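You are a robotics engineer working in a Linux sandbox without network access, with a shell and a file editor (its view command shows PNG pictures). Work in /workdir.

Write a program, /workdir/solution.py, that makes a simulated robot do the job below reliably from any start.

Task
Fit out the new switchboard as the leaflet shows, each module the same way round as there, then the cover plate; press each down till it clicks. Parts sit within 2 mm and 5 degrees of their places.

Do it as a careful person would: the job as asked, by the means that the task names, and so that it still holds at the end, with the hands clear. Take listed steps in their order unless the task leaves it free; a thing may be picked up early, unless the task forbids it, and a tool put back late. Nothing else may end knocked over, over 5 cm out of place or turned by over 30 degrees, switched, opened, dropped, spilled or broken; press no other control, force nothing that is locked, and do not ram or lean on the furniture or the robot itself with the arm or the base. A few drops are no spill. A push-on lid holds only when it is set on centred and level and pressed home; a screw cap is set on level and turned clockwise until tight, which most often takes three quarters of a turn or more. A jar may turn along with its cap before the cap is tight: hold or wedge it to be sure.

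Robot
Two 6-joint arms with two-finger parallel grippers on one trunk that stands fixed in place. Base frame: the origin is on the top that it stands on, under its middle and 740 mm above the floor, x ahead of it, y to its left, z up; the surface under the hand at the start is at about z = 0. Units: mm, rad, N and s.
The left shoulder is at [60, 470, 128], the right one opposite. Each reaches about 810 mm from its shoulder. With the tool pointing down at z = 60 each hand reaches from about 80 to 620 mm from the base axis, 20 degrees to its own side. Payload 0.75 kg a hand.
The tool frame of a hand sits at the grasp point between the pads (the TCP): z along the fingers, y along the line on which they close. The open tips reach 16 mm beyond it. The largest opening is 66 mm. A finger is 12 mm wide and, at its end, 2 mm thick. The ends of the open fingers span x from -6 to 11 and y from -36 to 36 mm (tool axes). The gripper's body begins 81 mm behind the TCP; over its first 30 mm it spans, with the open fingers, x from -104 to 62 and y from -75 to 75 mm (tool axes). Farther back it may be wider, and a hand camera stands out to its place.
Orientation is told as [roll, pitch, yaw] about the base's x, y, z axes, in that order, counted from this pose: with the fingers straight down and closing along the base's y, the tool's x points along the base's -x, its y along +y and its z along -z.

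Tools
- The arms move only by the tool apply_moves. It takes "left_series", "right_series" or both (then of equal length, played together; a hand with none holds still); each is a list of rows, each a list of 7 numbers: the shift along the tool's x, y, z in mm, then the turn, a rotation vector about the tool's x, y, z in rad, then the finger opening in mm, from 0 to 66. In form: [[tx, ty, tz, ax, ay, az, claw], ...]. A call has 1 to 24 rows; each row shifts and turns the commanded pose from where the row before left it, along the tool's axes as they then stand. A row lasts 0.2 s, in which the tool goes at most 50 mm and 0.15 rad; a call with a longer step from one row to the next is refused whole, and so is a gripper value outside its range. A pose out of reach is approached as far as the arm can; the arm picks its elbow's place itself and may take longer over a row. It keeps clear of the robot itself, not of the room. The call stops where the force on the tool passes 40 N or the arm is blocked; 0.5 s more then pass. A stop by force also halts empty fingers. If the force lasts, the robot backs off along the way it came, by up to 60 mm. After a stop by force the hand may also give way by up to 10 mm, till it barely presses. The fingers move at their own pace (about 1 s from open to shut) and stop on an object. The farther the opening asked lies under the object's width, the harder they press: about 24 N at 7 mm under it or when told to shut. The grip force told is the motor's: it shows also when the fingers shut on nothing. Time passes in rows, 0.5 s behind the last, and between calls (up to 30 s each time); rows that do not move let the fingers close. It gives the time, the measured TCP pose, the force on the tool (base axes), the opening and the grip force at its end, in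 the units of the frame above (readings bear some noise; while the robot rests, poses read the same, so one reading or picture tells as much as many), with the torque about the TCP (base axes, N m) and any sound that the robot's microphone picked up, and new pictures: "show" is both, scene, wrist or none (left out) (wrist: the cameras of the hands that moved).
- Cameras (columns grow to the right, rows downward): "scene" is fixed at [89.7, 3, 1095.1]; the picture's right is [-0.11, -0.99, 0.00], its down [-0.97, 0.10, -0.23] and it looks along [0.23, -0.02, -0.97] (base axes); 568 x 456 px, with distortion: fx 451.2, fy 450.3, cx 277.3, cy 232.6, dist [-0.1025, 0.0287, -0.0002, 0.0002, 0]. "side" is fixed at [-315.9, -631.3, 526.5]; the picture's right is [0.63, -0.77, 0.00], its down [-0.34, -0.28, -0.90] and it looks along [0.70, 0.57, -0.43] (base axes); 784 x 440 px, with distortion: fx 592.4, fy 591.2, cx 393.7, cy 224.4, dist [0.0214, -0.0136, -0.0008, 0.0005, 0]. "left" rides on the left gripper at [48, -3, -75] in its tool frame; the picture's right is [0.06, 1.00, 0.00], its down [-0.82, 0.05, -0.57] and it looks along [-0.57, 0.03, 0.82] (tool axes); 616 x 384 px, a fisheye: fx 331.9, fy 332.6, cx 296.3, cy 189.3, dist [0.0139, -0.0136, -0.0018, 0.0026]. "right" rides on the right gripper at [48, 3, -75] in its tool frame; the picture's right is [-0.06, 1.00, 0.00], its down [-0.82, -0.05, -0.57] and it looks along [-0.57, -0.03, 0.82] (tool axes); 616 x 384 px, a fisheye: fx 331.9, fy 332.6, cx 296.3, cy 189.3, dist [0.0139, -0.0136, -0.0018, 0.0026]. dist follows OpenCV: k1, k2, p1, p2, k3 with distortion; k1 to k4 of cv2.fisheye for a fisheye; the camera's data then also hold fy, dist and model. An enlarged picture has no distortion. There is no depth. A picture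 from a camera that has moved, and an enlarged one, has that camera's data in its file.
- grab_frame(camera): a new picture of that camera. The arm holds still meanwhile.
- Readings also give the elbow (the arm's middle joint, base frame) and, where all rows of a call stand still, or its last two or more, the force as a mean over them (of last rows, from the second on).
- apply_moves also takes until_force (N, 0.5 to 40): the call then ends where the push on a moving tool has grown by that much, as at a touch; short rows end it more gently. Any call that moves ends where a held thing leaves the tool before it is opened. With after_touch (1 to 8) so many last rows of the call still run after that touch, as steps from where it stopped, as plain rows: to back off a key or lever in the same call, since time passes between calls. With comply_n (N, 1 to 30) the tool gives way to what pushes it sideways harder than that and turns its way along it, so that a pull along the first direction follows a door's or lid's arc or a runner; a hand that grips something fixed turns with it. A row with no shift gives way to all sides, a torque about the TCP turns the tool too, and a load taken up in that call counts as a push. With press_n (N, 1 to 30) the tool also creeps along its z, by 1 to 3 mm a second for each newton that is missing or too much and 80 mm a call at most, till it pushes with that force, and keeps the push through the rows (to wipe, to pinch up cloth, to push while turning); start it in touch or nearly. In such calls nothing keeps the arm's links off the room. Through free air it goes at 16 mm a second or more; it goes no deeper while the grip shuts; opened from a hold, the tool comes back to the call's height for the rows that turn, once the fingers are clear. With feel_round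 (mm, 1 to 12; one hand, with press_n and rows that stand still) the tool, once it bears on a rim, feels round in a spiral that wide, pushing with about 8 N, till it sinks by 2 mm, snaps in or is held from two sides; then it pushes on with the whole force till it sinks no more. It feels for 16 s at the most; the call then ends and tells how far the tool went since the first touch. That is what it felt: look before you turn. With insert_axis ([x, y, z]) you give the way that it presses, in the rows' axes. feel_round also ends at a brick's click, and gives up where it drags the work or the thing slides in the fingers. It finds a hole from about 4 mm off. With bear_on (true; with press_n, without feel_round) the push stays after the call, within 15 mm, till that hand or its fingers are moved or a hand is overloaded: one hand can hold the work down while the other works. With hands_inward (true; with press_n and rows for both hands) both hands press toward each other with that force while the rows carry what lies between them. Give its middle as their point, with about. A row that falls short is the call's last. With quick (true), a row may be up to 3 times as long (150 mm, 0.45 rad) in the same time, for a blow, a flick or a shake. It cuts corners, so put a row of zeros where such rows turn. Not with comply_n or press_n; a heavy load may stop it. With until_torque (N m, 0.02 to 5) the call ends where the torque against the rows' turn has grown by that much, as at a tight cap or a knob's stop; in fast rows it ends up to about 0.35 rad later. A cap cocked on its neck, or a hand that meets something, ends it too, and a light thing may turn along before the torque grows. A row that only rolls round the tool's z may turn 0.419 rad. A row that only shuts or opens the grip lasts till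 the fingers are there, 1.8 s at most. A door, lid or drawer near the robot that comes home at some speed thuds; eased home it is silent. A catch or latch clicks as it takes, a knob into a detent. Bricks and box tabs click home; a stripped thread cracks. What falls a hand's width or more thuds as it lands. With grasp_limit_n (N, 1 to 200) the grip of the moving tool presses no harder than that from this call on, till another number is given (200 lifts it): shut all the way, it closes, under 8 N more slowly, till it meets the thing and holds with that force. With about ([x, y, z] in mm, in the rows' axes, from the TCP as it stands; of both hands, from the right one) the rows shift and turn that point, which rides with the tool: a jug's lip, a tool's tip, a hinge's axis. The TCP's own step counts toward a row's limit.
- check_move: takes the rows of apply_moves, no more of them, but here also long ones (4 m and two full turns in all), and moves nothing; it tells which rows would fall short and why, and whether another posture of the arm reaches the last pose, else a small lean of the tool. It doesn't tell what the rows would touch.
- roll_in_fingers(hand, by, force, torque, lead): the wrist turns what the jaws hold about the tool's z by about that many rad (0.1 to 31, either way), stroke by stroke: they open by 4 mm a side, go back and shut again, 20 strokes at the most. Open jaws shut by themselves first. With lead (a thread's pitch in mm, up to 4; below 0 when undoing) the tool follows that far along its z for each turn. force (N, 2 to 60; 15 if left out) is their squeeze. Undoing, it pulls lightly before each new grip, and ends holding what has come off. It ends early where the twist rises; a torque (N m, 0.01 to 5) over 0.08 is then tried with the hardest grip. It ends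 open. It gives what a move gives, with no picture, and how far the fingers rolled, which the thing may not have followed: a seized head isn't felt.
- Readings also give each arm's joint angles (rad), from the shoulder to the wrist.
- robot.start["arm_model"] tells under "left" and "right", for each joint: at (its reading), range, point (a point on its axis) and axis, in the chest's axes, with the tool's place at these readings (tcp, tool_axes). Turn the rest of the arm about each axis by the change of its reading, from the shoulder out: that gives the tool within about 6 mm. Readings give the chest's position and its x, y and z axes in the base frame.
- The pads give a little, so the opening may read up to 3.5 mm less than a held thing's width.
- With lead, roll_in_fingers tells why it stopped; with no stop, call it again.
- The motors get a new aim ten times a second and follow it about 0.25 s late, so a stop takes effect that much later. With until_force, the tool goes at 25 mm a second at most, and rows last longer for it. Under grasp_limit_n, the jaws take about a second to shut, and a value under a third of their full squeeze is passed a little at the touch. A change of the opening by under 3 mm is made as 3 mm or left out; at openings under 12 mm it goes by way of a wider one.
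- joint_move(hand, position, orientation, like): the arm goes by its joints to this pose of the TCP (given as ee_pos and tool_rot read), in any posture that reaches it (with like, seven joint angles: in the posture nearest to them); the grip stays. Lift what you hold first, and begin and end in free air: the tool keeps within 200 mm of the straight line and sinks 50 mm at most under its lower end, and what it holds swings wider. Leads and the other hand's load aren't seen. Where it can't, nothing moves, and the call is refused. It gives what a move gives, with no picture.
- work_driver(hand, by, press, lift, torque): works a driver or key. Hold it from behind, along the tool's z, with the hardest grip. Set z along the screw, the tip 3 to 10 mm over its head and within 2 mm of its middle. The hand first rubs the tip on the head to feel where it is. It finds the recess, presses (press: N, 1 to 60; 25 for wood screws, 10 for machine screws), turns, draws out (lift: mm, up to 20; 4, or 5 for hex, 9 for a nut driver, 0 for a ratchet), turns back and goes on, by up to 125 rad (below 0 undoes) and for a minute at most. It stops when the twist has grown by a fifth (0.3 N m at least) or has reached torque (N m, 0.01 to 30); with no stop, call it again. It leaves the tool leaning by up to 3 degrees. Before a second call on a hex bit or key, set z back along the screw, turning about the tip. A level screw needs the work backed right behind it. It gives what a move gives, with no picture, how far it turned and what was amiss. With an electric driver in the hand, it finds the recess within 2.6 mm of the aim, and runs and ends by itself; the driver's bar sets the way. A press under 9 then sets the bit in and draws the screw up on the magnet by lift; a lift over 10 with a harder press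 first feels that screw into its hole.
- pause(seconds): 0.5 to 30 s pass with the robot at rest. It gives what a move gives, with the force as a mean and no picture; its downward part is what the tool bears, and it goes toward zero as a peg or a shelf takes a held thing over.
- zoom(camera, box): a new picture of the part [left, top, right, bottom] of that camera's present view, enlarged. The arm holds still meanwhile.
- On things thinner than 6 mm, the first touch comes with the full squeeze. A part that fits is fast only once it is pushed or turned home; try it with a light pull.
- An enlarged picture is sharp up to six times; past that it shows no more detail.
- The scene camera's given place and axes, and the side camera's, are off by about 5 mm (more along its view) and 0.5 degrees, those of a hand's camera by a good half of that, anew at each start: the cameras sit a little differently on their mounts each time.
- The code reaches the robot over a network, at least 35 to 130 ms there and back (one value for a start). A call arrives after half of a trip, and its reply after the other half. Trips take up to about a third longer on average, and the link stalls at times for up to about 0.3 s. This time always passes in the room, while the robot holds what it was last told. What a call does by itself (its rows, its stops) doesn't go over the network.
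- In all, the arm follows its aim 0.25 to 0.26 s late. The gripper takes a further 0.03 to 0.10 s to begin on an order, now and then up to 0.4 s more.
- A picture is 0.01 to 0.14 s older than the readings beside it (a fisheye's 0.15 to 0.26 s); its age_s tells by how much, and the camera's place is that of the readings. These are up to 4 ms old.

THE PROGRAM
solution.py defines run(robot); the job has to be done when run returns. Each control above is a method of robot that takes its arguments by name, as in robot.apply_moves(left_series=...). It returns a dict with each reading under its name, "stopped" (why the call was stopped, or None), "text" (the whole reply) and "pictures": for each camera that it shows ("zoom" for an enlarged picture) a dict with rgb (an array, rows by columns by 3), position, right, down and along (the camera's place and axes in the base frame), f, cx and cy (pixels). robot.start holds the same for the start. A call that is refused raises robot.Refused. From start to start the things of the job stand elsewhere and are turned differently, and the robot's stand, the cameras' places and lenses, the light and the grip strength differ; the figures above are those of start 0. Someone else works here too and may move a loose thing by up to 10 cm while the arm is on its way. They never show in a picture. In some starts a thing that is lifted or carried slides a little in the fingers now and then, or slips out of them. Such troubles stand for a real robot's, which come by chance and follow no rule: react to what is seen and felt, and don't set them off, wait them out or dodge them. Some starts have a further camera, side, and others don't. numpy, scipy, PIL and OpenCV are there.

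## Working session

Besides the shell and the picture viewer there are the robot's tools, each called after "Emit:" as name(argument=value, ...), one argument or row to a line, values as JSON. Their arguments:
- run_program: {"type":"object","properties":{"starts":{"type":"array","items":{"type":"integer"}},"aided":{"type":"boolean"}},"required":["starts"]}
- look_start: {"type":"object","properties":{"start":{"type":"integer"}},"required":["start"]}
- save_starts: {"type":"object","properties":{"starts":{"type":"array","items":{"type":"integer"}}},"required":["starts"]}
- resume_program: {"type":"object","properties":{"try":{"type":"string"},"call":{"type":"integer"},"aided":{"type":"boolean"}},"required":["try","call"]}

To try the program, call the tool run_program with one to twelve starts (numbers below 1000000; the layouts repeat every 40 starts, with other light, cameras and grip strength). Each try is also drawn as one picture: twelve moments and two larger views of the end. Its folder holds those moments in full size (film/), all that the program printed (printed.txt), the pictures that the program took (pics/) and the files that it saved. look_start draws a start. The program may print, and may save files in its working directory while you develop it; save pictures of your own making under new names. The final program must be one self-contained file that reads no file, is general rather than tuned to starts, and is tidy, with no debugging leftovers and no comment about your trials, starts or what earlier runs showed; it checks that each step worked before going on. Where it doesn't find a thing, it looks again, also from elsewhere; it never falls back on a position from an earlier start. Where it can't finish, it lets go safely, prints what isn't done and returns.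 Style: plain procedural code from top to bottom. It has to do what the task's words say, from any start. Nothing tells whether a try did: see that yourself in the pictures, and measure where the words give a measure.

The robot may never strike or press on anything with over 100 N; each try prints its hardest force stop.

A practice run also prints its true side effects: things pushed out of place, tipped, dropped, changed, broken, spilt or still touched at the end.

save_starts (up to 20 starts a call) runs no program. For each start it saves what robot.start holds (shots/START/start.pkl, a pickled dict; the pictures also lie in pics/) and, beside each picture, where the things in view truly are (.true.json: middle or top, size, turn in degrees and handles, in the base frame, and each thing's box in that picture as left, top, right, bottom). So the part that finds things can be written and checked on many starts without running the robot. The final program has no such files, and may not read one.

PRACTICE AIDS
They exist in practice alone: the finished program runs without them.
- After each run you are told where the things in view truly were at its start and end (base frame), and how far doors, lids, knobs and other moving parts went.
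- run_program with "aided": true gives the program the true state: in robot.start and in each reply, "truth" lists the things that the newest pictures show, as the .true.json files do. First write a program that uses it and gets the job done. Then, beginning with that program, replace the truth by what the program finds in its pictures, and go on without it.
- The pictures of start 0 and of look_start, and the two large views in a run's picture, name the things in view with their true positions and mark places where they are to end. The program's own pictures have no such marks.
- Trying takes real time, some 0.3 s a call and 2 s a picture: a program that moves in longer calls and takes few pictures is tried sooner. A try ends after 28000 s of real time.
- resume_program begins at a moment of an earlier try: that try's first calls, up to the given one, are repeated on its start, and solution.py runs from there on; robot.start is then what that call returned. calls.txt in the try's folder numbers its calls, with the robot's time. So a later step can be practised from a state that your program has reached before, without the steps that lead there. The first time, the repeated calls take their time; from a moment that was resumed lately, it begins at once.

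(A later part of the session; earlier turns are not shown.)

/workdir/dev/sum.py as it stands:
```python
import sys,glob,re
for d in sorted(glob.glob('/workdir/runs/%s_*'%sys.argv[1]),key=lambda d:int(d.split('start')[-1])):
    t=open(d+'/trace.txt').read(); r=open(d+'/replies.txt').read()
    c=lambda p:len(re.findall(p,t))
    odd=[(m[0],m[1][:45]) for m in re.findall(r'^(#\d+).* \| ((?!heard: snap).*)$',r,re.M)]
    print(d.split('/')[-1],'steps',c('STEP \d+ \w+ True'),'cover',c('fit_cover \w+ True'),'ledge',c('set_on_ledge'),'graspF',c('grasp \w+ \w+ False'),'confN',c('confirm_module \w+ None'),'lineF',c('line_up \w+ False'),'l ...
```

```bash
cd /workdir && for s in 1; do echo == $s; grep -v "   fi" runs/017_start$s/trace.txt | cut -c1-130 | sed -n 1,150p; done
```

```text
== 1
#1 calibrate_camera right True F=-0.3
#4 seek_box right True F=-3.7
#10 calibrate_joints True [-0.  -0.1  0.1  0.6 -0.8  1.3] [ 296.3  -27.1   47.     0.     0.  -167.3]
#11 calibrate_camera left True F=3.6
#14 seek_box left True F=-3.9
#20 calibrate_joints True [-0.  -0.2  0.   0.7 -0.6 -2.7] [ 293.8  -29.    47.     0.     0.  -167.9]
#29 confirm_module left [327.8 221.5  22.1   0.2   0.9 -92.6] F=-0.9
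#46 grasp left white True gap 42.7 lean 7 held [   0.8    0.     3.3    0.3    7.6 -180. ]
#49 observe True held [  0.9  -0.    3.7   0.2   7.2 179.9] at [94.1  3.9 51.1 -0.3  0.4  0.4]
#52 observe True held [  0.8  -0.1   3.6   0.1   7.7 179.9] at [92.6 -1.4 28.  -0.2  0.7  0.2]
#55 observe True held [  0.8  -0.1   3.7   0.3   7.5 180. ] at [94.3 -1.7 30.9 -0.1 -0.  -0.4]
#58 observe True held [  0.8  -0.1   3.7   0.4   7.3 179.9] at [94.4  0.7 28.5  0.7 -0.2  0.3]
#61 observe True held [  0.9  -0.1   3.7   0.2   7.2 179.9] at [96.4  0.4 25.3  0.2  0.1  0. ]
#61 line_up left True F=1.4
#64 set_on_ledge left True F=1.4
#69 confirm_module right [ 204.3  -48.    65.6   -0.     0.3 -167.2] F=-1.3
#80 grasp right white True gap 42.7 lean 0 held [  0.   -0.    1.5  -0.   -0.1 179.7]
#83 observe True held [  0.5  -0.1   1.5   0.1   0.  179.9] at [-59.9  31.6  58.8  -0.4   0.8  -0.2]
#86 observe True held [  0.5  -0.1   1.6   0.1   0.  179.9] at [-59.1  32.8  34.8   0.2  -0.1   0.1]
#89 observe True held [  0.5  -0.1   1.6   0.1  -0.1 179.9] at [-59.1  33.7  20.4   0.2  -0.1  -0. ]
#92 observe True held [  0.5  -0.1   1.5   0.1   0.  179.9] at [-58.8  34.1  18.9   0.1  -0.   -0.1]
#95 observe True held [  0.5  -0.1   1.5   0.1   0.  179.9] at [-57.9  31.7  21.6  -0.2  -0.1  -0.1]
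#98 observe True held [  0.5  -0.1   1.5   0.1   0.  179.9] at [-58.8  32.6  21.9   0.    0.1   0. ]
#98 line_up right True F=-1.5
#102 press right True F=-1.7
#104 insert_module right True F=1.0
#107 seat_height right 0.24067982012664402 F=-4.7
#107 seat_module right True F=-4.7
#107 fit_module STEP 0 right True
#112 confirm_module left [422.3 378.1  22.3  -0.1   0.1 -92.6] F=-1.8
#126 grasp left white True gap 42.7 lean -22 held [  0.5   0.    6.1   0.2 -21.9 179.7]
#129 observe True held [  0.   -0.1   6.2   0.1 -22.6 179.9] at [-36.   35.3  55.1  -0.    0.1  -0.2]
#132 observe True held [  0.1  -0.1   6.2   0.4 -22.4 179.9] at [-34.5  27.6  24.5  -0.6   0.   -0.3]
#135 observe True held [  0.4  -0.1   8.9   0.4 -25.9 179.9] at [-34.8  32.9  37.8   0.7  -3.5   0.1]
#138 observe True held [  0.4  -0.1   8.9   0.3 -25.9 180. ] at [-36.5  34.4  30.4  -0.   -0.2   0.2]
#141 observe True held [   0.3   -0.1    8.8    0.2  -26.2 -179.9] at [-35.2  31.8  17.5  -0.7  -0.4  -0.4]
#144 observe True held [   0.3   -0.1    8.8    0.2  -26.2 -180. ] at [-35.1  32.5  21.1  -0.1  -0.2   0.3]
#144 line_up left True F=-4.1
#150 press left True F=-0.4
#152 insert_module left True F=0.0
#155 seat_height left 0.18925344522752852 F=-4.1
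#155 seat_module left True F=-4.1
#155 fit_module STEP 1 left True
#159 confirm_module left [336.3 382.6  22.3  -0.   -0.2 -92.8] F=-0.3
#170 grasp left white True gap 42.7 lean -22 held [  0.2  -0.    5.6  -0.2 -21.8 179.7]
#173 observe True held [ -0.   -0.1   5.5  -0.2 -21.7 179.9] at [-12.8  32.7  49.2  -0.6   0.8   0.2]
#176 observe True held [ -0.1  -0.1   5.5  -0.4 -22.1 179.9] at [-14.3  34.1  24.4  -1.   -0.2   0.3]
#179 observe True held [ -0.1  -0.1   5.5  -0.5 -22.2 179.8] at [-11.5  33.4  32.3  -0.1  -0.3  -0.2]
#182 observe True held [ -0.1  -0.1   5.5  -0.4 -22.1 179.8] at [-11.5  32.2  21.3   0.2  -0.2   0.2]
#182 line_up left True F=0.8
#188 press left True F=-11.1
#190 insert_module left True F=-3.3
#193 seat_height left 0.2560559326873886 F=-3.8
#193 seat_module left True F=-3.8
#193 fit_module STEP 2 left True
#197 confirm_module left [416.2 272.3  21.9  -0.1  -0.1 -92.7] F=-0.8
#211 grasp left white True gap 42.7 lean -15 held [ -1.3   0.    4.8   0.1 -15.1 179.9]
#214 observe True held [ -1.2  -0.1   4.6  -0.1 -15.4 179.6] at [11.1 37.2 53.7 -0.2  0.  -0. ]
#217 observe True held [ -1.1   0.    4.8  -0.4 -15.  179.6] at [11.8 27.  26.2 -1.2  0.4  0.2]
#220 observe True held [ -1.3  -0.    4.6  -0.2 -15.3 179.8] at [10.1 33.4 38.7  0.9 -0.2 -0.2]
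#223 observe True held [ -1.2  -0.    4.7  -0.2 -14.9 179.9] at [12.2 32.5 34.6  0.   0.2  0.2]
#226 observe True held [ -1.2  -0.1   4.6  -0.1 -15.  179.9] at [12.2 33.1 19.2  0.   0.1  0. ]
#226 line_up left True F=2.1
#231 press left True F=-2.2
#233 insert_module left True F=-0.4
#236 seat_height left 0.3131214563370719 F=-4.7
#236 seat_module left True F=-4.7
#236 fit_module STEP 3 left True
#240 confirm_module left [324.3 161.9  22.3   0.8  -0.3 -92.8] F=-1.3
#251 grasp left fan True gap 42.7 lean 0 held [-0.6  0.   1.9 -0.2  0.3 -0.1]
#254 observe True held [-1.   0.1  1.5  0.1  0.4 -0. ] at [47.3 34.7 56.2 -0.4  0.  -0. ]
#257 observe True held [-0.9  0.   1.4 -0.   0.1 -0.1] at [45.4 26.6 24.  -0.7  0.   0.4]
#260 observe True held [-1.   0.   1.5 -0.1  0.4 -0.1] at [47.1 32.5 39.4  0.8 -0.   0.1]
#263 observe True held [-1.   0.1  1.6  0.   0.4 -0.1] at [47.  33.7 33.1 -0.2 -0.2 -0.3]
#266 observe True held [-1.   0.1  1.6  0.2  0.3 -0. ] at [47.1 32.6 14.9 -0.6 -0.1  0.2]
#266 line_up left True F=1.4
#274 press left True F=2.3
#276 insert_module left True F=1.2
#279 seat_height left 0.17763061602753538 F=-4.9
#279 seat_module left True F=-4.9
#279 fit_module STEP 4 left True
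#283 confirm_module left [419.9 324.9  21.9   0.6  -0.4 -92.7] F=0.9
#297 grasp left pilot True gap 42.7 lean 0 held [ 0.1 -0.   2.5  0.1  0.1  0.3]
#300 observe True held [0.  0.  2.4 0.4 0.1 0. ] at [-56.4 -32.5  53.3  -0.3   0.6   0.4]
#303 observe True held [ 0.  -0.   2.5  0.4  0.1  0. ] at [-62.6 -32.8  34.2   0.2   0.2   0. ]
#306 observe True held [-0.1  0.   2.6  0.4  0.1  0. ] at [-58.5 -32.3  31.8   0.1  -0.1  -0. ]
#309 observe True held [-0.   0.   2.5  0.5 -0.   0.2] at [-57.9 -33.2  24.3  -0.1   0.1  -0.2]
#312 observe True held [-0.1  0.   2.7  0.4 -0.   0.1] at [-57.9 -32.8  21.6  -0.1  -0.   -0. ]
#312 line_up left True F=4.0
#316 press left True F=-1.3
#318 insert_module left True F=1.1
#321 seat_height left 0.15570632367928994 F=-6.2
#321 seat_module left True F=-6.2
#321 fit_module STEP 5 left True
#325 confirm_module left [330.7 276.5  22.3   0.6  -0.4 -92.6] F=1.6
#336 grasp left red True gap 42.7 lean 0 held [-0.5  0.   2.6 -0.1 -0.  -0.1]
#339 observe True held [-0.3 -0.1  2.4  0.3  0.  -0. ] at [-35.4 -32.   47.1  -0.7   0.1  -0.1]
#342 observe True held [-0.3 -0.1  2.4  0.4 -0.1  0. ] at [-37.1 -31.4  33.8  -0.3   0.2  -0.3]
#345 observe True held [-0.4 -0.1  2.5  0.4 -0.1  0. ] at [-35.3 -33.6  29.2  -0.4  -0.1   0. ]
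#348 observe True held [-0.3 -0.   2.4  0.6 -0.5  0.1] at [-36.1 -33.5  23.7  -0.1   0.4  -0. ]
#351 observe True held [-0.3 -0.   2.4  0.6 -0.5  0.2] at [-34.9 -33.5  20.2   0.    0.1   0. ]
#351 line_up left True F=0.3
#356 observe True held [-0.3 -0.1  2.3  0.5 -0.4  0.2] at [-34.4 -35.1  18.8  -0.2  -0.2  -0.1]
#359 observe True held [-0.3 -0.1  2.4  0.4  0.   0.1] at [-35.6 -32.2  27.1   0.4  -0.4   0. ]
#362 observe True held [-0.4 -0.1  2.5  0.2 -0.   0. ] at [-35.1 -30.6  25.7   0.7   0.1   0. ]
#365 observe True held [-0.4 -0.1  2.5  0.3  0.   0. ] at [-34.7 -32.7  23.1   0.2  -0.    0. ]
#365 line_up left True F=2.1
#369 press left True F=2.6
#371 insert_module left True F=1.2
#374 seat_height left -0.022105942219020847 F=-4.8
#374 seat_module left True F=-4.8
#374 fit_module STEP 6 left True
#378 confirm_module left [410.1 157.   21.7   0.4  -0.2 -92.9] F=1.0
#386 grasp left socket True gap 42.7 lean 0 held [-0.1 -0.   3.9  0.  -0.1  0.1]
#389 observe True held [-0.4 -0.   5.6  0.2 -0.4 -0. ] at [ -0.4 -31.6  53.9   0.4   0.8   0.4]
#392 observe True held [-0.4  0.   5.6  0.3 -0.3 -0.1] at [ -2.  -32.2  34.8   0.3  -0.1   0. ]
#395 observe True held [-0.4  0.   5.6  0.2 -0.3 -0.1] at [  0.4 -32.4  32.9   0.1  -0.   -0. ]
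#398 observe True held [-0.4  0.   5.7  0.4 -0.2 -0. ] at [  0.6 -33.3  24.    0.1  -0.2  -0.1]
#398 line_up left True F=3.0
#401 press left True F=1.9
#403 insert_module left True F=1.7
#406 seat_height left 0.06466222770220043 F=-5.1
#406 seat_module left True F=-5.1
#406 fit_module STEP 7 left True
#410 confirm_module left [413.4 217.   22.5   0.5  -0.4 -92.4] F=0.8
#421 grasp left charger True gap 42.7 lean 0 held [-1.  -0.   1.2 -0.3  0.1  0.4]
#424 observe True held [-0.8 -0.1  1.5 -0.3 -0.  -0.1] at [ 37.  -31.2  54.9   0.    0.6   0.5]
#427 observe True held [-0.8 -0.   1.4 -0.1 -0.  -0. ] at [ 31.5 -31.6  35.1   0.1   0.    0. ]
#430 observe True held [-0.7 -0.   1.2  0.2 -0.1  0.2] at [ 38.1 -32.1  30.8  -0.4   0.   -0.3]
#433 observe True held [-0.8 -0.   1.3  0.2 -0.1  0.2] at [ 33.3 -34.5  28.4  -0.6   0.   -0.1]
#436 observe True held [-0.7 -0.   1.2  0.3 -0.   0.2] at [ 35.5 -32.1  33.3   0.3  -0.   -0.3]
#439 observe True held [-0.7 -0.   1.2  0.4 -0.1  0.2] at [ 35.7 -33.2  25.2   0.4   0.1   0.1]
#439 line_up left True F=3.7
#442 press left True F=3.0
#444 insert_module left True F=2.3
#447 seat_height left 0.33172633896892734 F=-5.5
#447 seat_module left True F=-5.5
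#447 fit_module STEP 8 left True
#452 confirm_module left [333.2 329.6  20.6  -0.4  -0.  -92.8] F=1.1
#456 grasp left blank False gap 59.8 lean 0 held None
#460 confirm_module left [353.4 386.5  21.7   0.6   0.3 -86.8] F=0.5
#474 grasp left blank True gap 42.7 lean 0 held [  -0.7    0.     1.7    0.3   -0.  -179.9]
#477 observe True held [ -0.2  -0.    1.8   0.4   0.1 179.9] at [ 58.  -31.3  46.7  -0.3   1.3   0.3]
#480 observe True held [ -0.4  -0.    1.2   0.5   0.2 179.9] at [ 58.3 -30.9  34.1   0.6   0.4  -0.3]
#483 observe True held [ -0.1  -0.    1.9   0.5  -0.1 179.9] at [ 58.4 -33.3  31.1   0.   -0.4   0.2]
#486 observe True held [ -0.1  -0.    2.    0.5  -0.1 179.8] at [ 60.  -33.6  24.7  -0.2  -0.2   0.2]
#489 observe True held [ -0.1  -0.    1.9   0.4  -0.  179.8] at [ 59.9 -32.9  21.1   0.1  -0.1  -0.1]
#492 observe True held [ -0.1  -0.    2.    0.4  -0.  179.8] at [ 57.9 -33.3  20.6  -0.    0.3  -0.2]
#495 observe True held [ -0.1   0.    2.    0.3  -0.1 179.7] at [ 58.  -34.2  19.7  -0.5   0.3  -0. ]
#498 observe True held [ -0.1  -0.    2.    0.3  -0.1 179.8] at [ 58.1 -32.6  19.9   0.   -0.    0.2]
```

```bash
cd /workdir && sed -n 78,86p runs/017_start39/calls.txt | cut -c1-700; python3 -W ignore dev/sum.py 017; python3 -W ignore dev/sum.py 015
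```

```text
78 88.0 s grab_frame
79 89.7 s apply_moves
80 90.8 s pause
81 90.9 s grab_frame
82 91.7 s apply_moves
83 92.8 s pause
84 92.9 s grab_frame
85 93.7 s apply_moves
86 94.9 s apply_moves
017_start1 steps 10 cover 1 ledge 1 graspF 1 confN 0 lineF 0 line 34 top 0 obsF 0 putback 3 []
017_start2 steps 10 cover 1 ledge 0 graspF 0 confN 0 lineF 0 line 14 top 0 obsF 0 putback 0 []
017_start3 steps 10 cover 1 ledge 0 graspF 0 confN 0 lineF 0 line 17 top 0 obsF 0 putback 0 []
017_start5 steps 3 cover 0 ledge 0 graspF 1 confN 3 lineF 0 line 8 top 0 obsF 0 putback 0 []
017_start7 steps 10 cover 1 ledge 1 graspF 0 confN 1 lineF 0 line 13 top 0 obsF 0 putback 0 []
017_start12 steps 10 cover 1 ledge 0 graspF 1 confN 0 lineF 0 line 31 top 0 obsF 0 putback 2 []
017_start13 steps 10 cover 0 ledge 0 graspF 0 confN 1 lineF 0 line 11 top 0 obsF 0 putback 0 []
017_start17 steps 10 cover 1 ledge 0 graspF 2 confN 0 lineF 0 line 14 top 0 obsF 0 putback 0 [('#317', 'stopped in row 4 (left hand): the held thing ')]
017_start20 steps 10 cover 1 ledge 1 graspF 0 confN 0 lineF 0 line 14 top 0 obsF 0 putback 0 []
017_start21 steps 0 cover 0 ledge 0 graspF 0 confN 0 lineF 0 line 0 top 0 obsF 0 putback 0 []
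017_start37 steps 10 cover 1 ledge 0 graspF 1 confN 0 lineF 0 line 15 top 0 obsF 0 putback 0 [('#338', 'stopped in row 4 (left hand): the held thing ')]
017_start39 steps 1 cover 0 ledge 0 graspF 8 confN 0 lineF 0 line 1 top 0 obsF 0 putback 0 []
015_start0 steps 10 cover 1 ledge 0 graspF 0 confN 0 lineF 0 line 14 top 0 obsF 0 putback 0 []
015_start5 steps 7 cover 0 ledge 3 graspF 0 confN 1 lineF 0 line 19 top 0 obsF 0 putback 1 []
015_start9 steps 4 cover 0 ledge 0 graspF 0 confN 4 lineF 1 line 19 top 0 obsF 1 putback 2 [('#360', 'stopped in row 1 (left hand): the held thing ')]
015_start13 steps 10 cover 0 ledge 0 graspF 1 confN 2 lineF 1 line 39 top 0 obsF 1 putback 4 [('#656', 'stopped in row 24 (right hand): the held thin'), ('#882', 'stopped in row 7 (right hand): the held thing')]
015_start22 steps 10 cover 1 ledge 0 graspF 0 confN 0 lineF 0 line 19 top 0 obsF 0 putback 1 []
015_start39 steps 1 cover 0 ledge 0 graspF 8 confN 0 lineF 0 line 1 top 0 obsF 0 putback 0 []
```

```bash
cd /workdir && grep -v "   fi" runs/017_start1/trace.txt | cut -c1-130 | sed -n 151,215p; echo; grep -v "   fi" runs/017_start12/trace.txt | cut -c1-130 | sed -n 7,100p
```

```text
#498 line_up left True F=-0.5
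#503 observe True held [ -0.1  -0.    1.9   0.3  -0.1 179.8] at [ 59.7 -33.1  21.4  -0.1  -0.2   0. ]
#506 observe True held [ -0.1  -0.    1.9   0.4  -0.1 179.7] at [ 59.5 -32.7  22.4  -0.   -0.2  -0. ]
#506 line_up left True F=-1.6
#511 observe True held [ -0.1   0.    2.1   0.2  -0.  179.8] at [ 58.1 -34.4  18.9  -0.4  -0.   -0.1]
#514 observe True held [ -0.1  -0.    2.    0.3  -0.  179.7] at [ 57.9 -31.9  24.4   0.1   0.1  -0.1]
#517 observe True held [ -0.1  -0.    1.9   0.4  -0.  179.7] at [ 58.2 -31.3  22.8   0.4   0.1  -0.1]
#520 observe True held [ -0.1  -0.    2.    0.3  -0.1 179.8] at [ 59.1 -33.5  20.4  -0.   -0.1   0.3]
#520 line_up left True F=0.1
#525 observe True held [ -0.1  -0.    2.    0.3  -0.1 179.7] at [ 58.9 -32.5  23.    0.   -0.1   0.1]
#525 line_up left True F=-2.4
#530 observe True held [ -0.1  -0.    2.    0.3  -0.1 179.7] at [ 58.9 -33.6  22.9  -0.3   0.1   0. ]
#530 line_up left True F=-3.1
#535 observe True held [ -0.1  -0.    2.    0.2  -0.1 179.8] at [ 59.2 -34.5  20.1  -0.2  -0.   -0. ]
#538 observe True held [ -0.1  -0.    2.    0.3  -0.1 179.7] at [ 59.1 -33.5  20.5   0.1   0.   -0. ]
#538 line_up left True F=-0.7
#543 observe True held [ -0.1  -0.    2.    0.2  -0.1 179.8] at [ 58.5 -31.7  19.9   0.2   0.    0.2]
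#546 observe True held [ -0.1  -0.    2.    0.2  -0.1 179.8] at [ 58.9 -33.5  19.   -0.2   0.   -0.1]
#546 line_up left True F=-2.6
#546 insert_module left False F=-2.6
#554 put_back left None F=-5.2
#557 confirm_module left [353.5 386.   19.6   0.5  -0.  -86.6] F=2.5
#565 grasp left blank True gap 42.7 lean 0 held [  1.5  -0.    3.9  -0.2  -0.  180. ]
#568 observe True held [  0.8   0.    0.9  -0.2  -0.1 179.8] at [ 59.7 -31.3  49.8  -0.4   0.8   0.2]
#571 observe True held [  0.8   0.    1.   -0.3  -0.  179.8] at [ 55.9 -31.5  36.5   0.1   0.3   0.3]
#574 observe True held [  0.7  -0.    1.   -0.3  -0.1 179.8] at [ 58.2 -33.4  29.4  -0.   -0.3  -0.1]
#577 observe True held [  0.8   0.    1.   -0.4  -0.1 179.8] at [ 59.3 -33.5  22.2  -0.3  -0.1  -0.1]
#577 line_up left True F=-0.1
#582 observe True held [  0.8   0.    0.9  -0.3  -0.  179.8] at [ 59.1 -34.2  18.5  -0.4   0.1  -0.1]
#585 observe True held [  0.7  -0.    0.9  -0.3  -0.1 179.9] at [ 58.7 -32.7  23.4  -0.2   0.1   0. ]
#585 line_up left True F=-5.2
#590 observe True held [  0.7  -0.    0.9  -0.3  -0.  179.8] at [ 58.9 -34.2  21.    0.1   0.1  -0. ]
#593 observe True held [  0.8  -0.    1.   -0.4  -0.1 179.8] at [ 58.7 -32.8  23.1   0.3   0.1   0. ]
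#593 line_up left True F=-1.4
#598 observe True held [  0.7   0.    0.9  -0.3  -0.1 179.8] at [ 58.4 -32.5  19.8  -0.2  -0.   -0. ]
#598 line_up left True F=-2.4
#603 observe True held [  0.8  -0.    1.   -0.3  -0.  179.9] at [ 58.6 -32.5  21.8  -0.   -0.1  -0. ]
#603 line_up left True F=-5.2
#608 observe True held [  0.8   0.    1.   -0.3  -0.1 179.8] at [ 58.2 -33.5  22.3  -0.    0.2  -0.1]
#608 line_up left True F=-2.0
#613 observe True held [  0.7   0.    0.9  -0.4  -0.1 179.8] at [ 58.6 -32.9  22.7  -0.1   0.1  -0. ]
#613 line_up left True F=-2.9
#613 insert_module left False F=-2.9
#621 put_back left None F=-5.7
#624 confirm_module left [353.3 387.1  19.3   0.4   0.1 -86.8] F=-1.2
#641 grasp left blank True gap 42.7 lean 0 held [   0.2   -0.     2.6   -0.1    0.1 -179.5]
#644 observe True held [   0.3   -0.     2.7    0.1   -0.1 -179.8] at [ 62.3 -32.   46.2  -0.1   0.6   0.4]
#647 observe True held [   0.3   -0.     2.7    0.1   -0.  -179.9] at [ 56.7 -30.8  35.5   0.    0.2  -0.1]
#650 observe True held [   0.3   -0.     2.6    0.1   -0.  -179.9] at [ 57.8 -31.8  32.6  -0.   -0.1  -0.1]
#653 observe True held [   0.3   -0.     2.8    0.2   -0.2 -179.9] at [ 58.6 -34.8  17.7  -0.   -0.2  -0.1]
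#656 observe True held [   0.3   -0.     2.8    0.2   -0.1 -179.9] at [ 59.1 -34.2  23.2  -0.2  -0.1   0.4]
#659 observe True held [   0.3   -0.     2.8    0.2   -0.1 -179.9] at [ 59.1 -33.1  22.7  -0.    0.2   0.1]
#659 line_up left True F=-0.1
#664 observe True held [   0.3   -0.     2.8    0.    -0.1 -179.9] at [ 59.  -33.3  20.   -0.3   0.    0. ]
#664 line_up left True F=-5.6
#669 observe True held [   0.3   -0.     2.8    0.1   -0.1 -179.9] at [ 59.1 -34.   19.2  -0.2   0.    0.4]
#672 observe True held [   0.4   -0.     2.8    0.2   -0.1 -179.9] at [ 58.6 -32.8  24.    0.    0.   -0.1]
#672 line_up left True F=-4.5
#677 observe True held [   0.4   -0.     2.9    0.1   -0.2 -179.9] at [ 59.1 -33.2  19.8   0.1  -0.1  -0.1]
#677 line_up left True F=-4.5
#682 observe True held [   0.3   -0.     2.8    0.1   -0.1 -179.9] at [ 59.2 -33.7  20.4   0.   -0.1  -0.1]
#682 line_up left True F=-4.3
#687 observe True held [   0.3   -0.     2.8    0.1   -0.1 -179.9] at [ 57.9 -30.6  21.    0.7   0.1   0. ]
#690 observe True held [   0.3   -0.     2.8    0.1   -0.1 -179.9] at [ 58.5 -33.1  22.4   0.   -0.    0. ]
#690 line_up left True F=-1.5

#29 confirm_module left [317.1 334.2  20.6  -0.2  -0.2 -89.6] F=-0.6
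#40 grasp left white True gap 42.8 lean -22 held [ -0.    0.    5.7   0.  -22.1 179.7]
#43 observe True held [  0.2  -0.    8.   -0.  -24.3 179.9] at [-57.1  28.6  47.7  -0.8  -2.6  -0.3]
#46 observe True held [  0.1  -0.    8.   -0.2 -24.3 179.8] at [-59.8  31.9  33.7  -0.   -0.3   0.4]
#49 observe True held [  0.2  -0.    8.   -0.  -24.2 180. ] at [-59.6  33.6  23.8   0.1   0.6  -0.2]
#52 observe True held [  0.2  -0.1   8.    0.1 -24.2 179.9] at [-56.5  33.8  19.2   0.3  -0.5  -0.1]
#55 observe True held [  0.1  -0.    7.9   0.  -24.2 179.9] at [-58.   32.9  21.1  -0.   -0.2  -0. ]
#55 line_up left True F=-3.6
#60 observe True held [  0.1  -0.    7.9  -0.  -23.9 179.9] at [-59.4  32.8  18.5  -0.1   0.5   0.1]
#60 line_up left True F=-5.5
#65 observe True held [  0.2  -0.    8.    0.1 -23.9 180. ] at [-59.1  33.2  20.4   0.2  -0.2   0. ]
#65 line_up left True F=-6.1
#70 observe True held [   0.1   -0.     7.9    0.   -23.9 -180. ] at [-57.6  32.1  22.2  -0.4  -0.   -0.1]
#73 observe True held [  0.2  -0.    8.   -0.1 -24.  179.9] at [-59.5  33.9  25.2  -0.    0.2  -0. ]
#73 line_up left True F=-2.0
#78 observe True held [  0.2  -0.    7.9  -0.  -23.9 179.9] at [-58.5  33.4  19.3   0.3  -0.2   0.3]
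#78 line_up left True F=-6.0
#83 observe True held [  0.2  -0.    8.   -0.3 -23.9 179.8] at [-58.6  32.6  22.3  -0.6   0.1   0. ]
#83 line_up left True F=-5.3
#88 observe True held [  0.2   0.    8.   -0.1 -23.9 179.9] at [-58.7  33.1  21.4   0.4   0.1   0.1]
#88 line_up left True F=-4.8
#88 insert_module left False F=-4.8
#96 put_back left None F=-5.6
#99 confirm_module left [317.6 333.5  20.7  -0.4  -0.1 -89.6] F=-0.6
#107 grasp left white True gap 42.8 lean -22 held [  0.   -0.    6.1  -0.  -21.5 179.8]
#110 observe True held [   0.1   -0.     6.3   -0.3  -22.2 -180. ] at [-57.   32.6  50.4  -0.9  -1.   -0.5]
#113 observe True held [  0.   -0.    6.3  -0.5 -22.3 179.9] at [-60.5  31.6  36.3  -0.    0.2   0. ]
#116 observe True held [   0.1   -0.     6.3   -0.3  -22.3 -180. ] at [-58.5  33.7  32.2   0.2  -0.1   0.2]
#119 observe True held [   0.1   -0.     6.3   -0.2  -22.3 -179.9] at [-59.9  32.9  22.6  -0.    0.2  -0.2]
#122 observe True held [   0.    -0.     6.3   -0.1  -22.3 -179.9] at [-58.3  33.1  20.8   0.2  -0.1  -0.3]
#122 line_up left True F=0.7
#126 press left True F=-0.6
#128 insert_module left True F=-1.7
#131 seat_height left 0.27853972729312204 F=-6.0
#131 seat_module left True F=-6.0
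#131 fit_module STEP 0 left True
#135 confirm_module left [229.7 439.8  20.8  -0.2   0.5 -89.6] F=-0.1
#146 grasp left white True gap 42.8 lean -22 held [  0.3  -0.    5.7  -0.3 -21.8 179.9]
#149 observe True held [ -0.1  -0.    5.2  -0.3 -22.7 179.8] at [-33.4  33.1  49.2  -0.7  -1.7  -0.1]
#152 observe True held [  0.   -0.    5.3  -0.3 -22.5 179.8] at [-37.6  32.   35.1  -0.1   0.   -0.1]
#155 observe True held [ -0.1  -0.    5.3  -0.4 -22.7 179.8] at [-34.5  32.1  30.6   0.   -0.5   0.4]
#158 observe True held [ -0.1  -0.    5.2  -0.3 -22.7 179.9] at [-34.3  32.7  22.9   0.2   0.6  -0.1]
#161 observe True held [ -0.1  -0.    5.2  -0.1 -22.7 179.8] at [-34.3  34.2  19.9   0.2  -0.1  -0.1]
#164 observe True held [ -0.1  -0.    5.2  -0.1 -22.6 179.9] at [-35.8  34.2  19.4   0.2  -0.2  -0.2]
#167 observe True held [ -0.1  -0.    5.2  -0.2 -22.7 179.8] at [-35.2  32.7  19.9  -0.2  -0.4   0.1]
#167 line_up left True F=-4.2
#172 observe True held [ -0.   -0.    5.3  -0.4 -22.7 179.8] at [-34.3  32.3  19.7  -0.2   0.    0.1]
#175 observe True held [ -0.1  -0.    5.2  -0.2 -22.7 179.8] at [-35.1  33.2  22.3   0.   -0.1  -0.2]
#175 line_up left True F=-2.3
#180 observe True held [ -0.1  -0.    5.2  -0.2 -22.7 179.9] at [-34.9  32.7  20.4   0.   -0.2   0. ]
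#180 line_up left True F=-6.0
#185 observe True held [ -0.1  -0.    5.2  -0.2 -22.7 179.9] at [-35.3  33.   21.1   0.1   0.1   0. ]
#185 line_up left True F=-6.3
#190 observe True held [ -0.1  -0.    5.2  -0.2 -22.7 179.8] at [-35.8  32.4  21.6  -0.1  -0.2   0.3]
#190 line_up left True F=-6.5
#195 observe True held [ -0.1  -0.    5.2  -0.3 -22.7 179.8] at [-36.2  32.4  22.5  -0.3   0.3  -0.1]
#198 observe True held [ -0.1  -0.    5.2  -0.2 -22.7 179.9] at [-35.9  33.6  23.6   0.1   0.2  -0.1]
#198 line_up left True F=-5.3
#203 observe True held [ -0.1  -0.    5.2  -0.1 -22.7 179.9] at [-33.5  33.7  20.1   0.3   0.2  -0.1]
#206 observe True held [ -0.1  -0.    5.2  -0.2 -22.8 179.8] at [-35.   33.   23.1  -0.2   0.2   0.1]
#206 line_up left True F=-1.1
#206 insert_module left False F=-1.1
#214 put_back left None F=-5.7
#217 confirm_module left [231.1 438.6  20.8  -0.2  -0.2 -90.9] F=-0.8
#228 grasp left white True gap 42.8 lean -22 held [   0.     0.     5.4    0.2  -21.8 -179.8]
#231 observe True held [ -0.5  -0.    9.   -0.2 -24.1 180. ] at [-32.8  30.   44.4  -1.   -3.3   0.3]
#234 observe True held [  -0.4   -0.     9.1   -0.2  -24.8 -179.9] at [-36.8  33.3  30.8   0.   -1.1  -0.1]
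#237 observe True held [  -0.4   -0.     9.1   -0.1  -24.4 -179.9] at [-35.2  31.8  22.7  -0.    0.5   0.1]
#240 observe True held [  -0.4   -0.     9.1   -0.   -24.4 -180. ] at [-33.4  32.6  22.1   0.2   0.    0.2]
#243 observe True held [  -0.4   -0.     9.1    0.1  -24.4 -179.9] at [-34.5  33.1  22.5   0.3  -0.1  -0.1]
#243 line_up left True F=-1.5
#248 observe True held [  -0.3   -0.     9.1    0.1  -24.7 -179.9] at [-35.7  32.8  19.1   0.   -0.3  -0.3]
#248 line_up left True F=-5.1
#253 observe True held [  -0.3   -0.     9.2    0.1  -24.7 -179.9] at [-34.8  34.1  20.4  -0.1  -0.    0.1]
#256 observe True held [  -0.3   -0.     9.1    0.   -24.7 -179.9] at [-35.7  33.7  22.4   0.2   0.1   0.1]
#256 line_up left True F=-3.3
#261 observe True held [ -0.5  -0.    9.   -0.3 -25.9 179.9] at [-34.5  32.7  20.   -0.2  -1.2   0.2]
#264 observe True held [ -0.5  -0.    9.1  -0.2 -25.9 180. ] at [-37.5  33.   23.3   0.    0.1  -0.3]
#267 observe True held [ -0.4  -0.    9.1  -0.2 -25.9 179.9] at [-35.8  32.6  22.6   0.1  -0.    0.2]
#267 line_up left True F=-1.2
#271 press left True F=-1.9
#273 insert_module left True F=1.2
#276 seat_height left 0.4133850020522729 F=-6.6
#276 seat_module left True F=-6.6
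#276 fit_module STEP 1 left True
#280 confirm_module left [232.2 277.8  21.2  -0.3   0.3 -89.7] F=-0.6
#291 grasp left white True gap 42.8 lean -22 held [  0.1  -0.    6.2  -0.1 -21.9 179.5]
#294 observe True held [ -0.2  -0.    8.   -0.3 -24.4 179.8] at [-11.1  32.8  47.5  -0.7  -2.8  -0.4]
#297 observe True held [ -0.1   0.    8.   -0.2 -23.9 179.8] at [-13.1  31.2  32.7  -0.    0.2  -0.2]
#300 observe True held [ -0.2  -0.    8.   -0.3 -24.4 179.8] at [-11.2  32.6  32.    0.1  -0.6   0.4]
#303 observe True held [ -0.3  -0.    7.9  -0.4 -24.1 179.7] at [-12.8  33.8  25.7  -0.1   0.9   0.4]
#306 observe True held [ -0.2  -0.    8.   -0.1 -24.1 179.8] at [-10.7  33.1  21.    0.1  -0.1  -0.4]
#309 observe True held [ -0.2  -0.1   8.    0.1 -24.1 179.9] at [-10.6  33.2  19.    0.5  -0.5  -0.2]
#312 observe True held [ -0.3  -0.    7.9  -0.2 -24.1 179.8] at [-11.2  31.5  20.   -0.6  -0.3   0.1]
```

```bash
cd /workdir && sed -n '496,512p;520,532p' runs/017_start1/replies.txt | grep apply | cut -c1-220; echo; sed -n '53,90p' runs/017_start12/replies.txt | grep apply | cut -c1-220
```

```text
#496 t=470.3 w=0.1+1.6 apply_moves left rows=2 claw=0 p=[233.1, -4.0, 84.5] rot=[0.023, -0.009, 0.258] F=[0.9, -2.4, 0.0] gap=42.7 grip=32.8 q=[1.225, 0.585, 0.0, 1.192, -0.009, 1.388, 1.484]
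#499 t=473.1 w=0.1+3.2 apply_moves left rows=5 claw=0 p=[233.7, -6.2, 82.0] rot=[0.002, -0.005, 0.255] F=[1.7, -4.5, 12.8] gap=42.7 grip=32.4 q=[1.223, 0.579, 0.0, 1.208, -0.003, 1.354, 1.477]
#500 t=474.1 w=0.0+2.0 apply_moves left rows=2 claw=0 p=[233.8, -6.4, 82.1] rot=[0.0, -0.003, 0.255] F=[-1.2, 2.9, 1.4] gap=42.7 grip=33.0 q=[1.222, 0.579, 0.0, 1.208, -0.003, 1.354, 1.477]
#501 t=475.1 w=0.0+1.9 apply_moves left rows=2 claw=0 p=[231.8, -3.6, 85.8] rot=[0.023, -0.003, 0.255] F=[-3.4, 13.1, -1.7] gap=42.7 grip=33.3 q=[1.225, 0.581, 0.0, 1.192, -0.005, 1.389, 1.48]
#504 t=477.0 w=0.1+1.5 apply_moves left rows=1 claw=0 p=[231.6, -4.1, 86.5] rot=[0.023, -0.005, 0.253] F=[-5.0, 12.3, -2.8] gap=42.7 grip=32.8 q=[1.225, 0.581, 0.0, 1.189, -0.007, 1.395, 1.48]
#507 t=479.6 w=0.1+2.6 apply_moves left rows=4 claw=0 p=[232.6, -4.4, 80.2] rot=[0.014, -0.007, 0.253] F=[-0.4, 0.8, 9.3] gap=42.7 grip=33.1 q=[1.225, 0.583, 0.0, 1.21, -0.009, 1.365, 1.48]
#508 t=480.5 w=0.0+2.2 apply_moves left rows=2 claw=0 p=[232.6, -4.1, 78.4] rot=[0.014, -0.012, 0.253] F=[3.9, -7.8, 2.0] gap=42.7 grip=33.1 q=[1.227, 0.583, 0.0, 1.215, -0.012, 1.358, 1.48]
#509 t=481.5 w=0.0+2.8 apply_moves left rows=2 claw=0 p=[232.6, -2.4, 83.2] rot=[0.026, -0.009, 0.251] F=[-1.8, 5.0, -4.3] gap=42.7 grip=33.0 q=[1.225, 0.583, 0.0, 1.199, -0.01, 1.386, 1.478]
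#512 t=483.6 w=0.1+2.0 apply_moves left rows=2 claw=0 p=[233.3, -4.6, 88.6] rot=[0.021, -0.009, 0.253] F=[-1.3, 4.4, -4.7] gap=42.7 grip=32.3 q=[1.225, 0.583, 0.0, 1.182, -0.01, 1.398, 1.478]
#521 t=490.3 w=0.1+3.1 apply_moves left rows=5 claw=0 p=[232.4, -4.1, 79.4] rot=[0.014, -0.007, 0.253] F=[1.2, -2.4, 4.1] gap=42.7 grip=32.7 q=[1.225, 0.583, 0.0, 1.213, -0.009, 1.36, 1.48]
#522 t=491.0 w=0.0+1.7 apply_moves left rows=1 claw=0 p=[231.9, -3.1, 79.0] rot=[0.019, -0.007, 0.253] F=[-1.2, 4.8, -3.5] gap=42.7 grip=33.1 q=[1.225, 0.583, 0.0, 1.215, -0.009, 1.363, 1.48]
#523 t=492.1 w=0.0+2.0 apply_moves left rows=2 claw=0 p=[232.2, -4.1, 87.1] rot=[0.023, -0.007, 0.255] F=[0.1, 0.2, -3.4] gap=42.7 grip=32.9 q=[1.225, 0.583, 0.0, 1.187, -0.009, 1.396, 1.482]
#526 t=495.0 w=0.1+3.6 apply_moves left rows=6 claw=0 p=[232.8, -5.9, 82.1] rot=[0.007, -0.012, 0.255] F=[1.4, -2.5, 10.5] gap=42.7 grip=32.8 q=[1.227, 0.581, 0.0, 1.206, -0.012, 1.361, 1.484]
#527 t=496.0 w=0.0+2.1 apply_moves left rows=2 claw=0 p=[233.1, -6.9, 82.2] rot=[0.002, -0.013, 0.254] F=[3.5, -10.3, 2.2] gap=42.7 grip=32.6 q=[1.227, 0.581, 0.0, 1.206, -0.012, 1.354, 1.484]
#528 t=496.9 w=0.0+1.9 apply_moves left rows=2 claw=0 p=[231.9, -3.1, 86.9] rot=[0.026, -0.01, 0.255] F=[-3.7, 8.7, -3.6] gap=42.7 grip=33.1 q=[1.227, 0.581, 0.0, 1.19, -0.012, 1.396, 1.484]
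#531 t=499.5 w=0.1+2.5 apply_moves left rows=4 claw=0 p=[233.0, -6.2, 81.8] rot=[0.002, -0.012, 0.253] F=[2.7, -5.9, 13.3] gap=42.7 grip=32.7 q=[1.227, 0.579, 0.0, 1.211, -0.01, 1.354, 1.482]
#532 t=500.4 w=0.0+2.0 apply_moves left rows=2 claw=0 p=[233.0, -6.4, 82.0] rot=[0.002, -0.01, 0.253] F=[0.2, 0.1, -0.6] gap=42.7 grip=32.7 q=[1.227, 0.578, 0.0, 1.211, -0.01, 1.353, 1.48]

#53 t=64.8 w=0.0+2.1 apply_moves left rows=2 claw=0 p=[182.9, -31.8, 94.7] rot=[-0.02, -0.412, -1.372] F=[-2.0, 5.7, -3.8] gap=42.8 grip=32.8 q=[1.314, 0.349, 0.0, 1.604, 0.059, 0.778, -0.096]
#56 t=67.5 w=0.0+3.0 apply_moves left rows=4 claw=0 p=[184.5, -36.7, 91.7] rot=[-0.016, -0.442, -1.372] F=[0.0, 0.7, 4.9] gap=42.8 grip=32.7 q=[1.314, 0.356, 0.0, 1.613, 0.059, 0.735, -0.096]
#57 t=68.5 w=0.0+2.5 apply_moves left rows=2 claw=0 p=[184.5, -36.5, 91.8] rot=[-0.016, -0.44, -1.37] F=[-1.5, 5.5, -3.2] gap=42.8 grip=32.2 q=[1.314, 0.356, 0.0, 1.613, 0.059, 0.738, -0.094]
#58 t=69.5 w=0.0+2.0 apply_moves left rows=2 claw=0 p=[183.4, -33.1, 91.6] rot=[-0.018, -0.419, -1.37] F=[0.6, -0.5, -6.3] gap=42.8 grip=32.5 q=[1.314, 0.354, 0.0, 1.609, 0.059, 0.763, -0.094]
#61 t=72.4 w=0.0+3.5 apply_moves left rows=5 claw=0 p=[183.2, -34.0, 91.0] rot=[-0.017, -0.42, -1.377] F=[-1.5, 4.8, 3.1] gap=42.8 grip=31.8 q=[1.314, 0.358, 0.0, 1.607, 0.063, 0.759, -0.103]
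#62 t=73.2 w=0.0+2.8 apply_moves left rows=1 claw=0 p=[183.4, -34.3, 92.1] rot=[-0.017, -0.419, -1.377] F=[-1.5, 5.1, -4.2] gap=42.8 grip=33.2 q=[1.314, 0.358, 0.0, 1.602, 0.063, 0.766, -0.103]
#63 t=74.2 w=0.0+1.9 apply_moves left rows=2 claw=0 p=[183.1, -33.0, 93.7] rot=[-0.022, -0.408, -1.368] F=[-0.7, -1.1, -6.0] gap=42.8 grip=32.3 q=[1.314, 0.356, 0.0, 1.595, 0.061, 0.785, -0.094]
#66 t=77.1 w=0.0+3.1 apply_moves left rows=5 claw=0 p=[184.3, -34.6, 91.8] rot=[-0.014, -0.428, -1.37] F=[0.8, -2.9, 3.5] gap=42.8 grip=32.4 q=[1.314, 0.354, 0.0, 1.609, 0.056, 0.752, -0.093]
#67 t=78.1 w=0.0+2.3 apply_moves left rows=2 claw=0 p=[184.2, -34.6, 91.8] rot=[-0.012, -0.427, -1.373] F=[1.8, -5.3, -2.0] gap=42.8 grip=32.3 q=[1.314, 0.354, 0.0, 1.609, 0.054, 0.752, -0.094]
#68 t=79.1 w=0.0+3.0 apply_moves left rows=2 claw=0 p=[183.5, -31.3, 95.4] rot=[-0.012, -0.412, -1.374] F=[1.0, 0.3, -6.4] gap=42.8 grip=32.5 q=[1.314, 0.347, 0.0, 1.604, 0.052, 0.782, -0.093]
#71 t=81.6 w=0.0+2.2 apply_moves left rows=2 claw=0 p=[182.8, -33.5, 98.4] rot=[-0.021, -0.417, -1.372] F=[-3.3, 8.2, -2.7] gap=42.8 grip=31.6 q=[1.316, 0.347, 0.0, 1.595, 0.061, 0.785, -0.096]
#74 t=84.2 w=0.0+2.7 apply_moves left rows=4 claw=0 p=[183.3, -36.3, 91.6] rot=[-0.021, -0.435, -1.373] F=[1.0, -2.9, 9.1] gap=42.8 grip=32.2 q=[1.314, 0.356, 0.0, 1.609, 0.066, 0.744, -0.103]
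#75 t=85.3 w=0.0+2.9 apply_moves left rows=2 claw=0 p=[183.5, -36.5, 91.7] rot=[-0.021, -0.436, -1.375] F=[0.2, -0.3, -1.3] gap=42.8 grip=32.9 q=[1.314, 0.356, 0.0, 1.609, 0.07, 0.742, -0.106]
#76 t=86.5 w=0.0+2.4 apply_moves left rows=3 claw=0 p=[182.6, -32.6, 92.5] rot=[-0.026, -0.41, -1.363] F=[-0.1, 0.0, -6.0] gap=42.8 grip=32.3 q=[1.314, 0.354, 0.0, 1.602, 0.066, 0.778, -0.094]
#79 t=89.3 w=0.0+3.0 apply_moves left rows=5 claw=0 p=[184.1, -35.1, 91.9] rot=[-0.016, -0.433, -1.375] F=[0.0, -2.6, 3.4] gap=42.8 grip=32.3 q=[1.314, 0.354, 0.0, 1.613, 0.061, 0.745, -0.101]
#80 t=90.6 w=0.0+3.2 apply_moves left rows=2 claw=0 p=[184.0, -34.9, 92.0] rot=[-0.016, -0.431, -1.373] F=[0.8, -4.5, -1.7] gap=42.8 grip=32.8 q=[1.314, 0.354, 0.0, 1.613, 0.059, 0.747, -0.098]
#81 t=91.6 w=0.0+1.8 apply_moves left rows=2 claw=0 p=[183.3, -31.7, 94.2] rot=[-0.014, -0.413, -1.376] F=[-0.2, -0.7, -6.4] gap=42.8 grip=32.6 q=[1.316, 0.349, 0.0, 1.606, 0.054, 0.777, -0.094]
#84 t=94.6 w=0.0+3.4 apply_moves left rows=6 claw=0 p=[183.4, -35.1, 92.0] rot=[-0.028, -0.429, -1.375] F=[-0.1, -1.5, 2.9] gap=42.8 grip=33.1 q=[1.309, 0.356, 0.0, 1.607, 0.082, 0.752, -0.12]
#85 t=95.6 w=0.0+3.0 apply_moves left rows=2 claw=0 p=[183.3, -35.0, 92.1] rot=[-0.033, -0.429, -1.375] F=[0.0, -0.4, -1.8] gap=42.8 grip=32.8 q=[1.307, 0.356, 0.0, 1.607, 0.089, 0.754, -0.126]
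#86 t=96.9 w=0.0+2.4 apply_moves left rows=3 claw=0 p=[183.2, -32.7, 94.8] rot=[-0.03, -0.416, -1.367] F=[0.7, -0.1, -5.9] gap=42.8 grip=32.7 q=[1.311, 0.351, 0.0, 1.602, 0.075, 0.777, -0.106]
#89 t=99.1 w=0.0+2.1 apply_moves left rows=2 claw=0 p=[182.3, -32.8, 129.0] rot=[-0.031, -0.41, -1.37] F=[1.1, 0.2, -5.5] gap=42.8 grip=32.5 q=[1.311, 0.316, 0.0, 1.534, 0.072, 0.885, -0.101]
#90 t=104.3 w=0.0+9.8 apply_moves left rows=23 claw=0 p=[312.3, 319.5, 137.4] rot=[0.04, -0.379, 1.517] F=[5.4, -6.3, -0.5] gap=42.8 grip=32.6 q=[0.719, 0.002, 0.0, 1.929, -0.269, 1.489, 2.302]
```

```bash
cd /workdir
cp solution.py dev/solution_017.py; cp -r src dev/src_017
cat > solution.py <<'E'
import numpy as np
from scipy.spatial.transform import Rotation
def run(robot):
    s=robot.start
    R=Rotation.from_euler('xyz',s['left_tool_rot']).as_matrix()@np.diag([-1.,1,-1])
    ax=R.T@np.array([0,0,-1.])
    def say(r): print(' | '.join(l for l in r['text'].split('\n') if not l.startswith(('right','chest')))); print()
    say(s)
    say(robot.apply_moves(left_series=[[0,0,0,0,0,0,0]], press_n=10, feel_round=3, insert_axis=list(ax)))
    say(robot.pause(seconds=0.5))
    say(robot.apply_moves(left_series=[[0,0,0,0,0,0,0]]))
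    say(robot.apply_moves(left_series=[[0,0,0,0,0,0,54]]))
    say(robot.apply_moves(left_series=[[*(-ax*30),0,0,0,54]]))
E
```

```text
(no output)
```

Emit:
resume_program(
  try="017_start12",
  call=57,
)

```text
start 12: the program ran to its end; ended at 91 s after 5 calls; force stops 0; side effects: none; picture: runs/018_start12/film.png
truly, at the start (base frame, mm): switchboard box middle [195.0, 25.0, 24.0], turned 103.0 degrees; white switch module middle [313.0, 435.0, 20.0], turned -90.0 degrees; white switch module middle [227.0, 274.0, 20.0], turned -90.0 degrees; white switch module middle [313.0, 329.0, 20.0], turned -90.0 degrees; white switch module middle [227.0, 435.0, 20.0], turned -90.0 degrees; fan regulator module middle [227.0, 214.0, 24.0], turned -90.0 degrees; pilot lamp module middle [313.0, 382.0, 19.0], turned -90.0 degrees; red switch module middle [227.0, 329.0, 20.0], turned -90.0 degrees; socket module middle [313.0, 214.0, 18.0], turned -90.0 degrees; charger module middle [313.0, 274.0, 18.0], turned -90.0 degrees; blank module middle [227.0, 382.0, 18.0], turned -90.0 degrees; cover plate middle [260.0, -344.0, 21.0], turned -28.0 degrees; module tray middle [270.0, 320.0, 6.0], turned -90.0 degrees; cover tray middle [264.0, -278.0, 9.0], turned -78.0 degrees; folded yellow baby t-shirt middle [170.0, -705.0, 30.0], turned -89.0 degrees; folded yellow baby t-shirt middle [178.0, -702.0, 10.0], turned -91.0 degrees
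truly, at the end (base frame, mm): switchboard box middle [195.0, 25.0, 24.0], turned 103.0 degrees; white switch module middle [313.0, 435.0, 20.0], turned -90.0 degrees; white switch module middle [227.0, 274.0, 20.0], turned -90.0 degrees; white switch module middle [184.0, -51.0, 63.0], turned 102.0 degrees; white switch module middle [227.0, 435.0, 20.0], turned -90.0 degrees; fan regulator module middle [227.0, 214.0, 24.0], turned -90.0 degrees; pilot lamp module middle [313.0, 382.0, 19.0], turned -90.0 degrees; red switch module middle [227.0, 329.0, 20.0], turned -90.0 degrees; socket module middle [313.0, 214.0, 18.0], turned -90.0 degrees; charger module middle [313.0, 274.0, 18.0], turned -90.0 degrees; blank module middle [227.0, 382.0, 18.0], turned -90.0 degrees; cover plate middle [260.0, -344.0, 21.0], turned -28.0 degrees; cover tray middle [264.0, -278.0, 9.0], turned -78.0 degrees; folded yellow baby t-shirt middle [170.0, -705.0, 30.0], turned -89.0 degrees; folded yellow baby t-shirt middle [178.0, -702.0, 10.0], turned -91.0 degrees; switchboard leaflet middle [524.0, 15.0, 133.0], turned -88.0 degrees
time: 68.5 | left_ee_pos: [184.5, -36.6, 91.8] | left_tool_rot: [-0.016, -0.44, -1.37] | left_wrist_force: [-1.5, 5.9, -2.9] | left_torque: [-0.16, -0.01, 0.0] | left_finger_gap: 42.8 | left_gripper_force: 32.6 | left_joint angles: [1.314, 0.356, 0.0, 1.613, 0.059, 0.738, -0.094] | left_elbow: [101.0, 315.1, 388.0] | left joints allow a turn about the tool's z of: [2.967, -3.142]

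time: 86.5 | left_ee_pos: [185.6, -43.5, 89.5] | left_tool_rot: [-0.01, -0.492, -1.382] | left_wrist_force: [-1.7, 6.1, 13.6] | left_mean force: [0.01, 0.4, 10.23] | left_torque: [0.26, -0.03, -0.04] | left_finger_gap: 42.8 | left_gripper_force: 33.3 | left_joint angles: [1.314, 0.358, 0.0, 1.634, 0.07, 0.663, -0.117] | left_elbow: [101.0, 315.1, 388.0] | left joints allow a turn about the tool's z of: [2.967, -3.142] | the left tool went since the first touch: [-0.7, -0.7, -1.8]

time: 87.6 | left_ee_pos: [185.6, -43.8, 89.5] | left_tool_rot: [-0.01, -0.492, -1.384] | left_wrist_force: [-2.0, 5.1, 12.4] | left_mean force: [-1.4, 5.48, 12.38] | left_torque: [0.29, 0.01, -0.03] | left_finger_gap: 42.8 | left_gripper_force: 32.9 | left_joint angles: [1.314, 0.358, 0.0, 1.634, 0.072, 0.661, -0.119] | left_elbow: [100.9, 313.8, 387.9]

time: 88.4 | left_ee_pos: [185.6, -44.0, 89.5] | left_tool_rot: [-0.01, -0.494, -1.382] | left_wrist_force: [-1.5, 5.0, 12.8] | left_mean force: [-1.13, 5.09, 11.99] | left_torque: [0.28, -0.02, -0.09] | left_finger_gap: 42.8 | left_gripper_force: 33.3 | left_joint angles: [1.314, 0.358, 0.0, 1.634, 0.072, 0.661, -0.119] | left_elbow: [100.9, 313.8, 387.9] | left joints allow a turn about the tool's z of: [2.967, -3.142]

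time: 89.9 | left_ee_pos: [186.0, -43.8, 89.6] | left_tool_rot: [-0.012, -0.492, -1.384] | left_wrist_force: [-1.0, 5.5, -1.1] | left_mean force: [-0.71, 3.44, -0.57] | left_torque: [-0.28, 0.03, 0.02] | left_finger_gap: 53.9 | left_gripper_force: 0.0 | left_joint angles: [1.312, 0.358, 0.0, 1.634, 0.073, 0.663, -0.122] | left_elbow: [100.9, 313.8, 387.9] | left joints allow a turn about the tool's z of: [2.967, -3.142]

time: 90.7 | left_ee_pos: [185.3, -37.7, 94.0] | left_tool_rot: [-0.016, -0.436, -1.372] | left_wrist_force: [-0.7, 2.6, -4.1] | left_torque: [-0.14, -0.09, -0.01] | left_finger_gap: 53.9 | left_gripper_force: 0.1 | left_joint angles: [1.314, 0.358, 0.0, 1.599, 0.058, 0.752, -0.096] | left_elbow: [100.9, 313.8, 387.9] | left joints allow a turn about the tool's z of: [2.967, -3.142]
```

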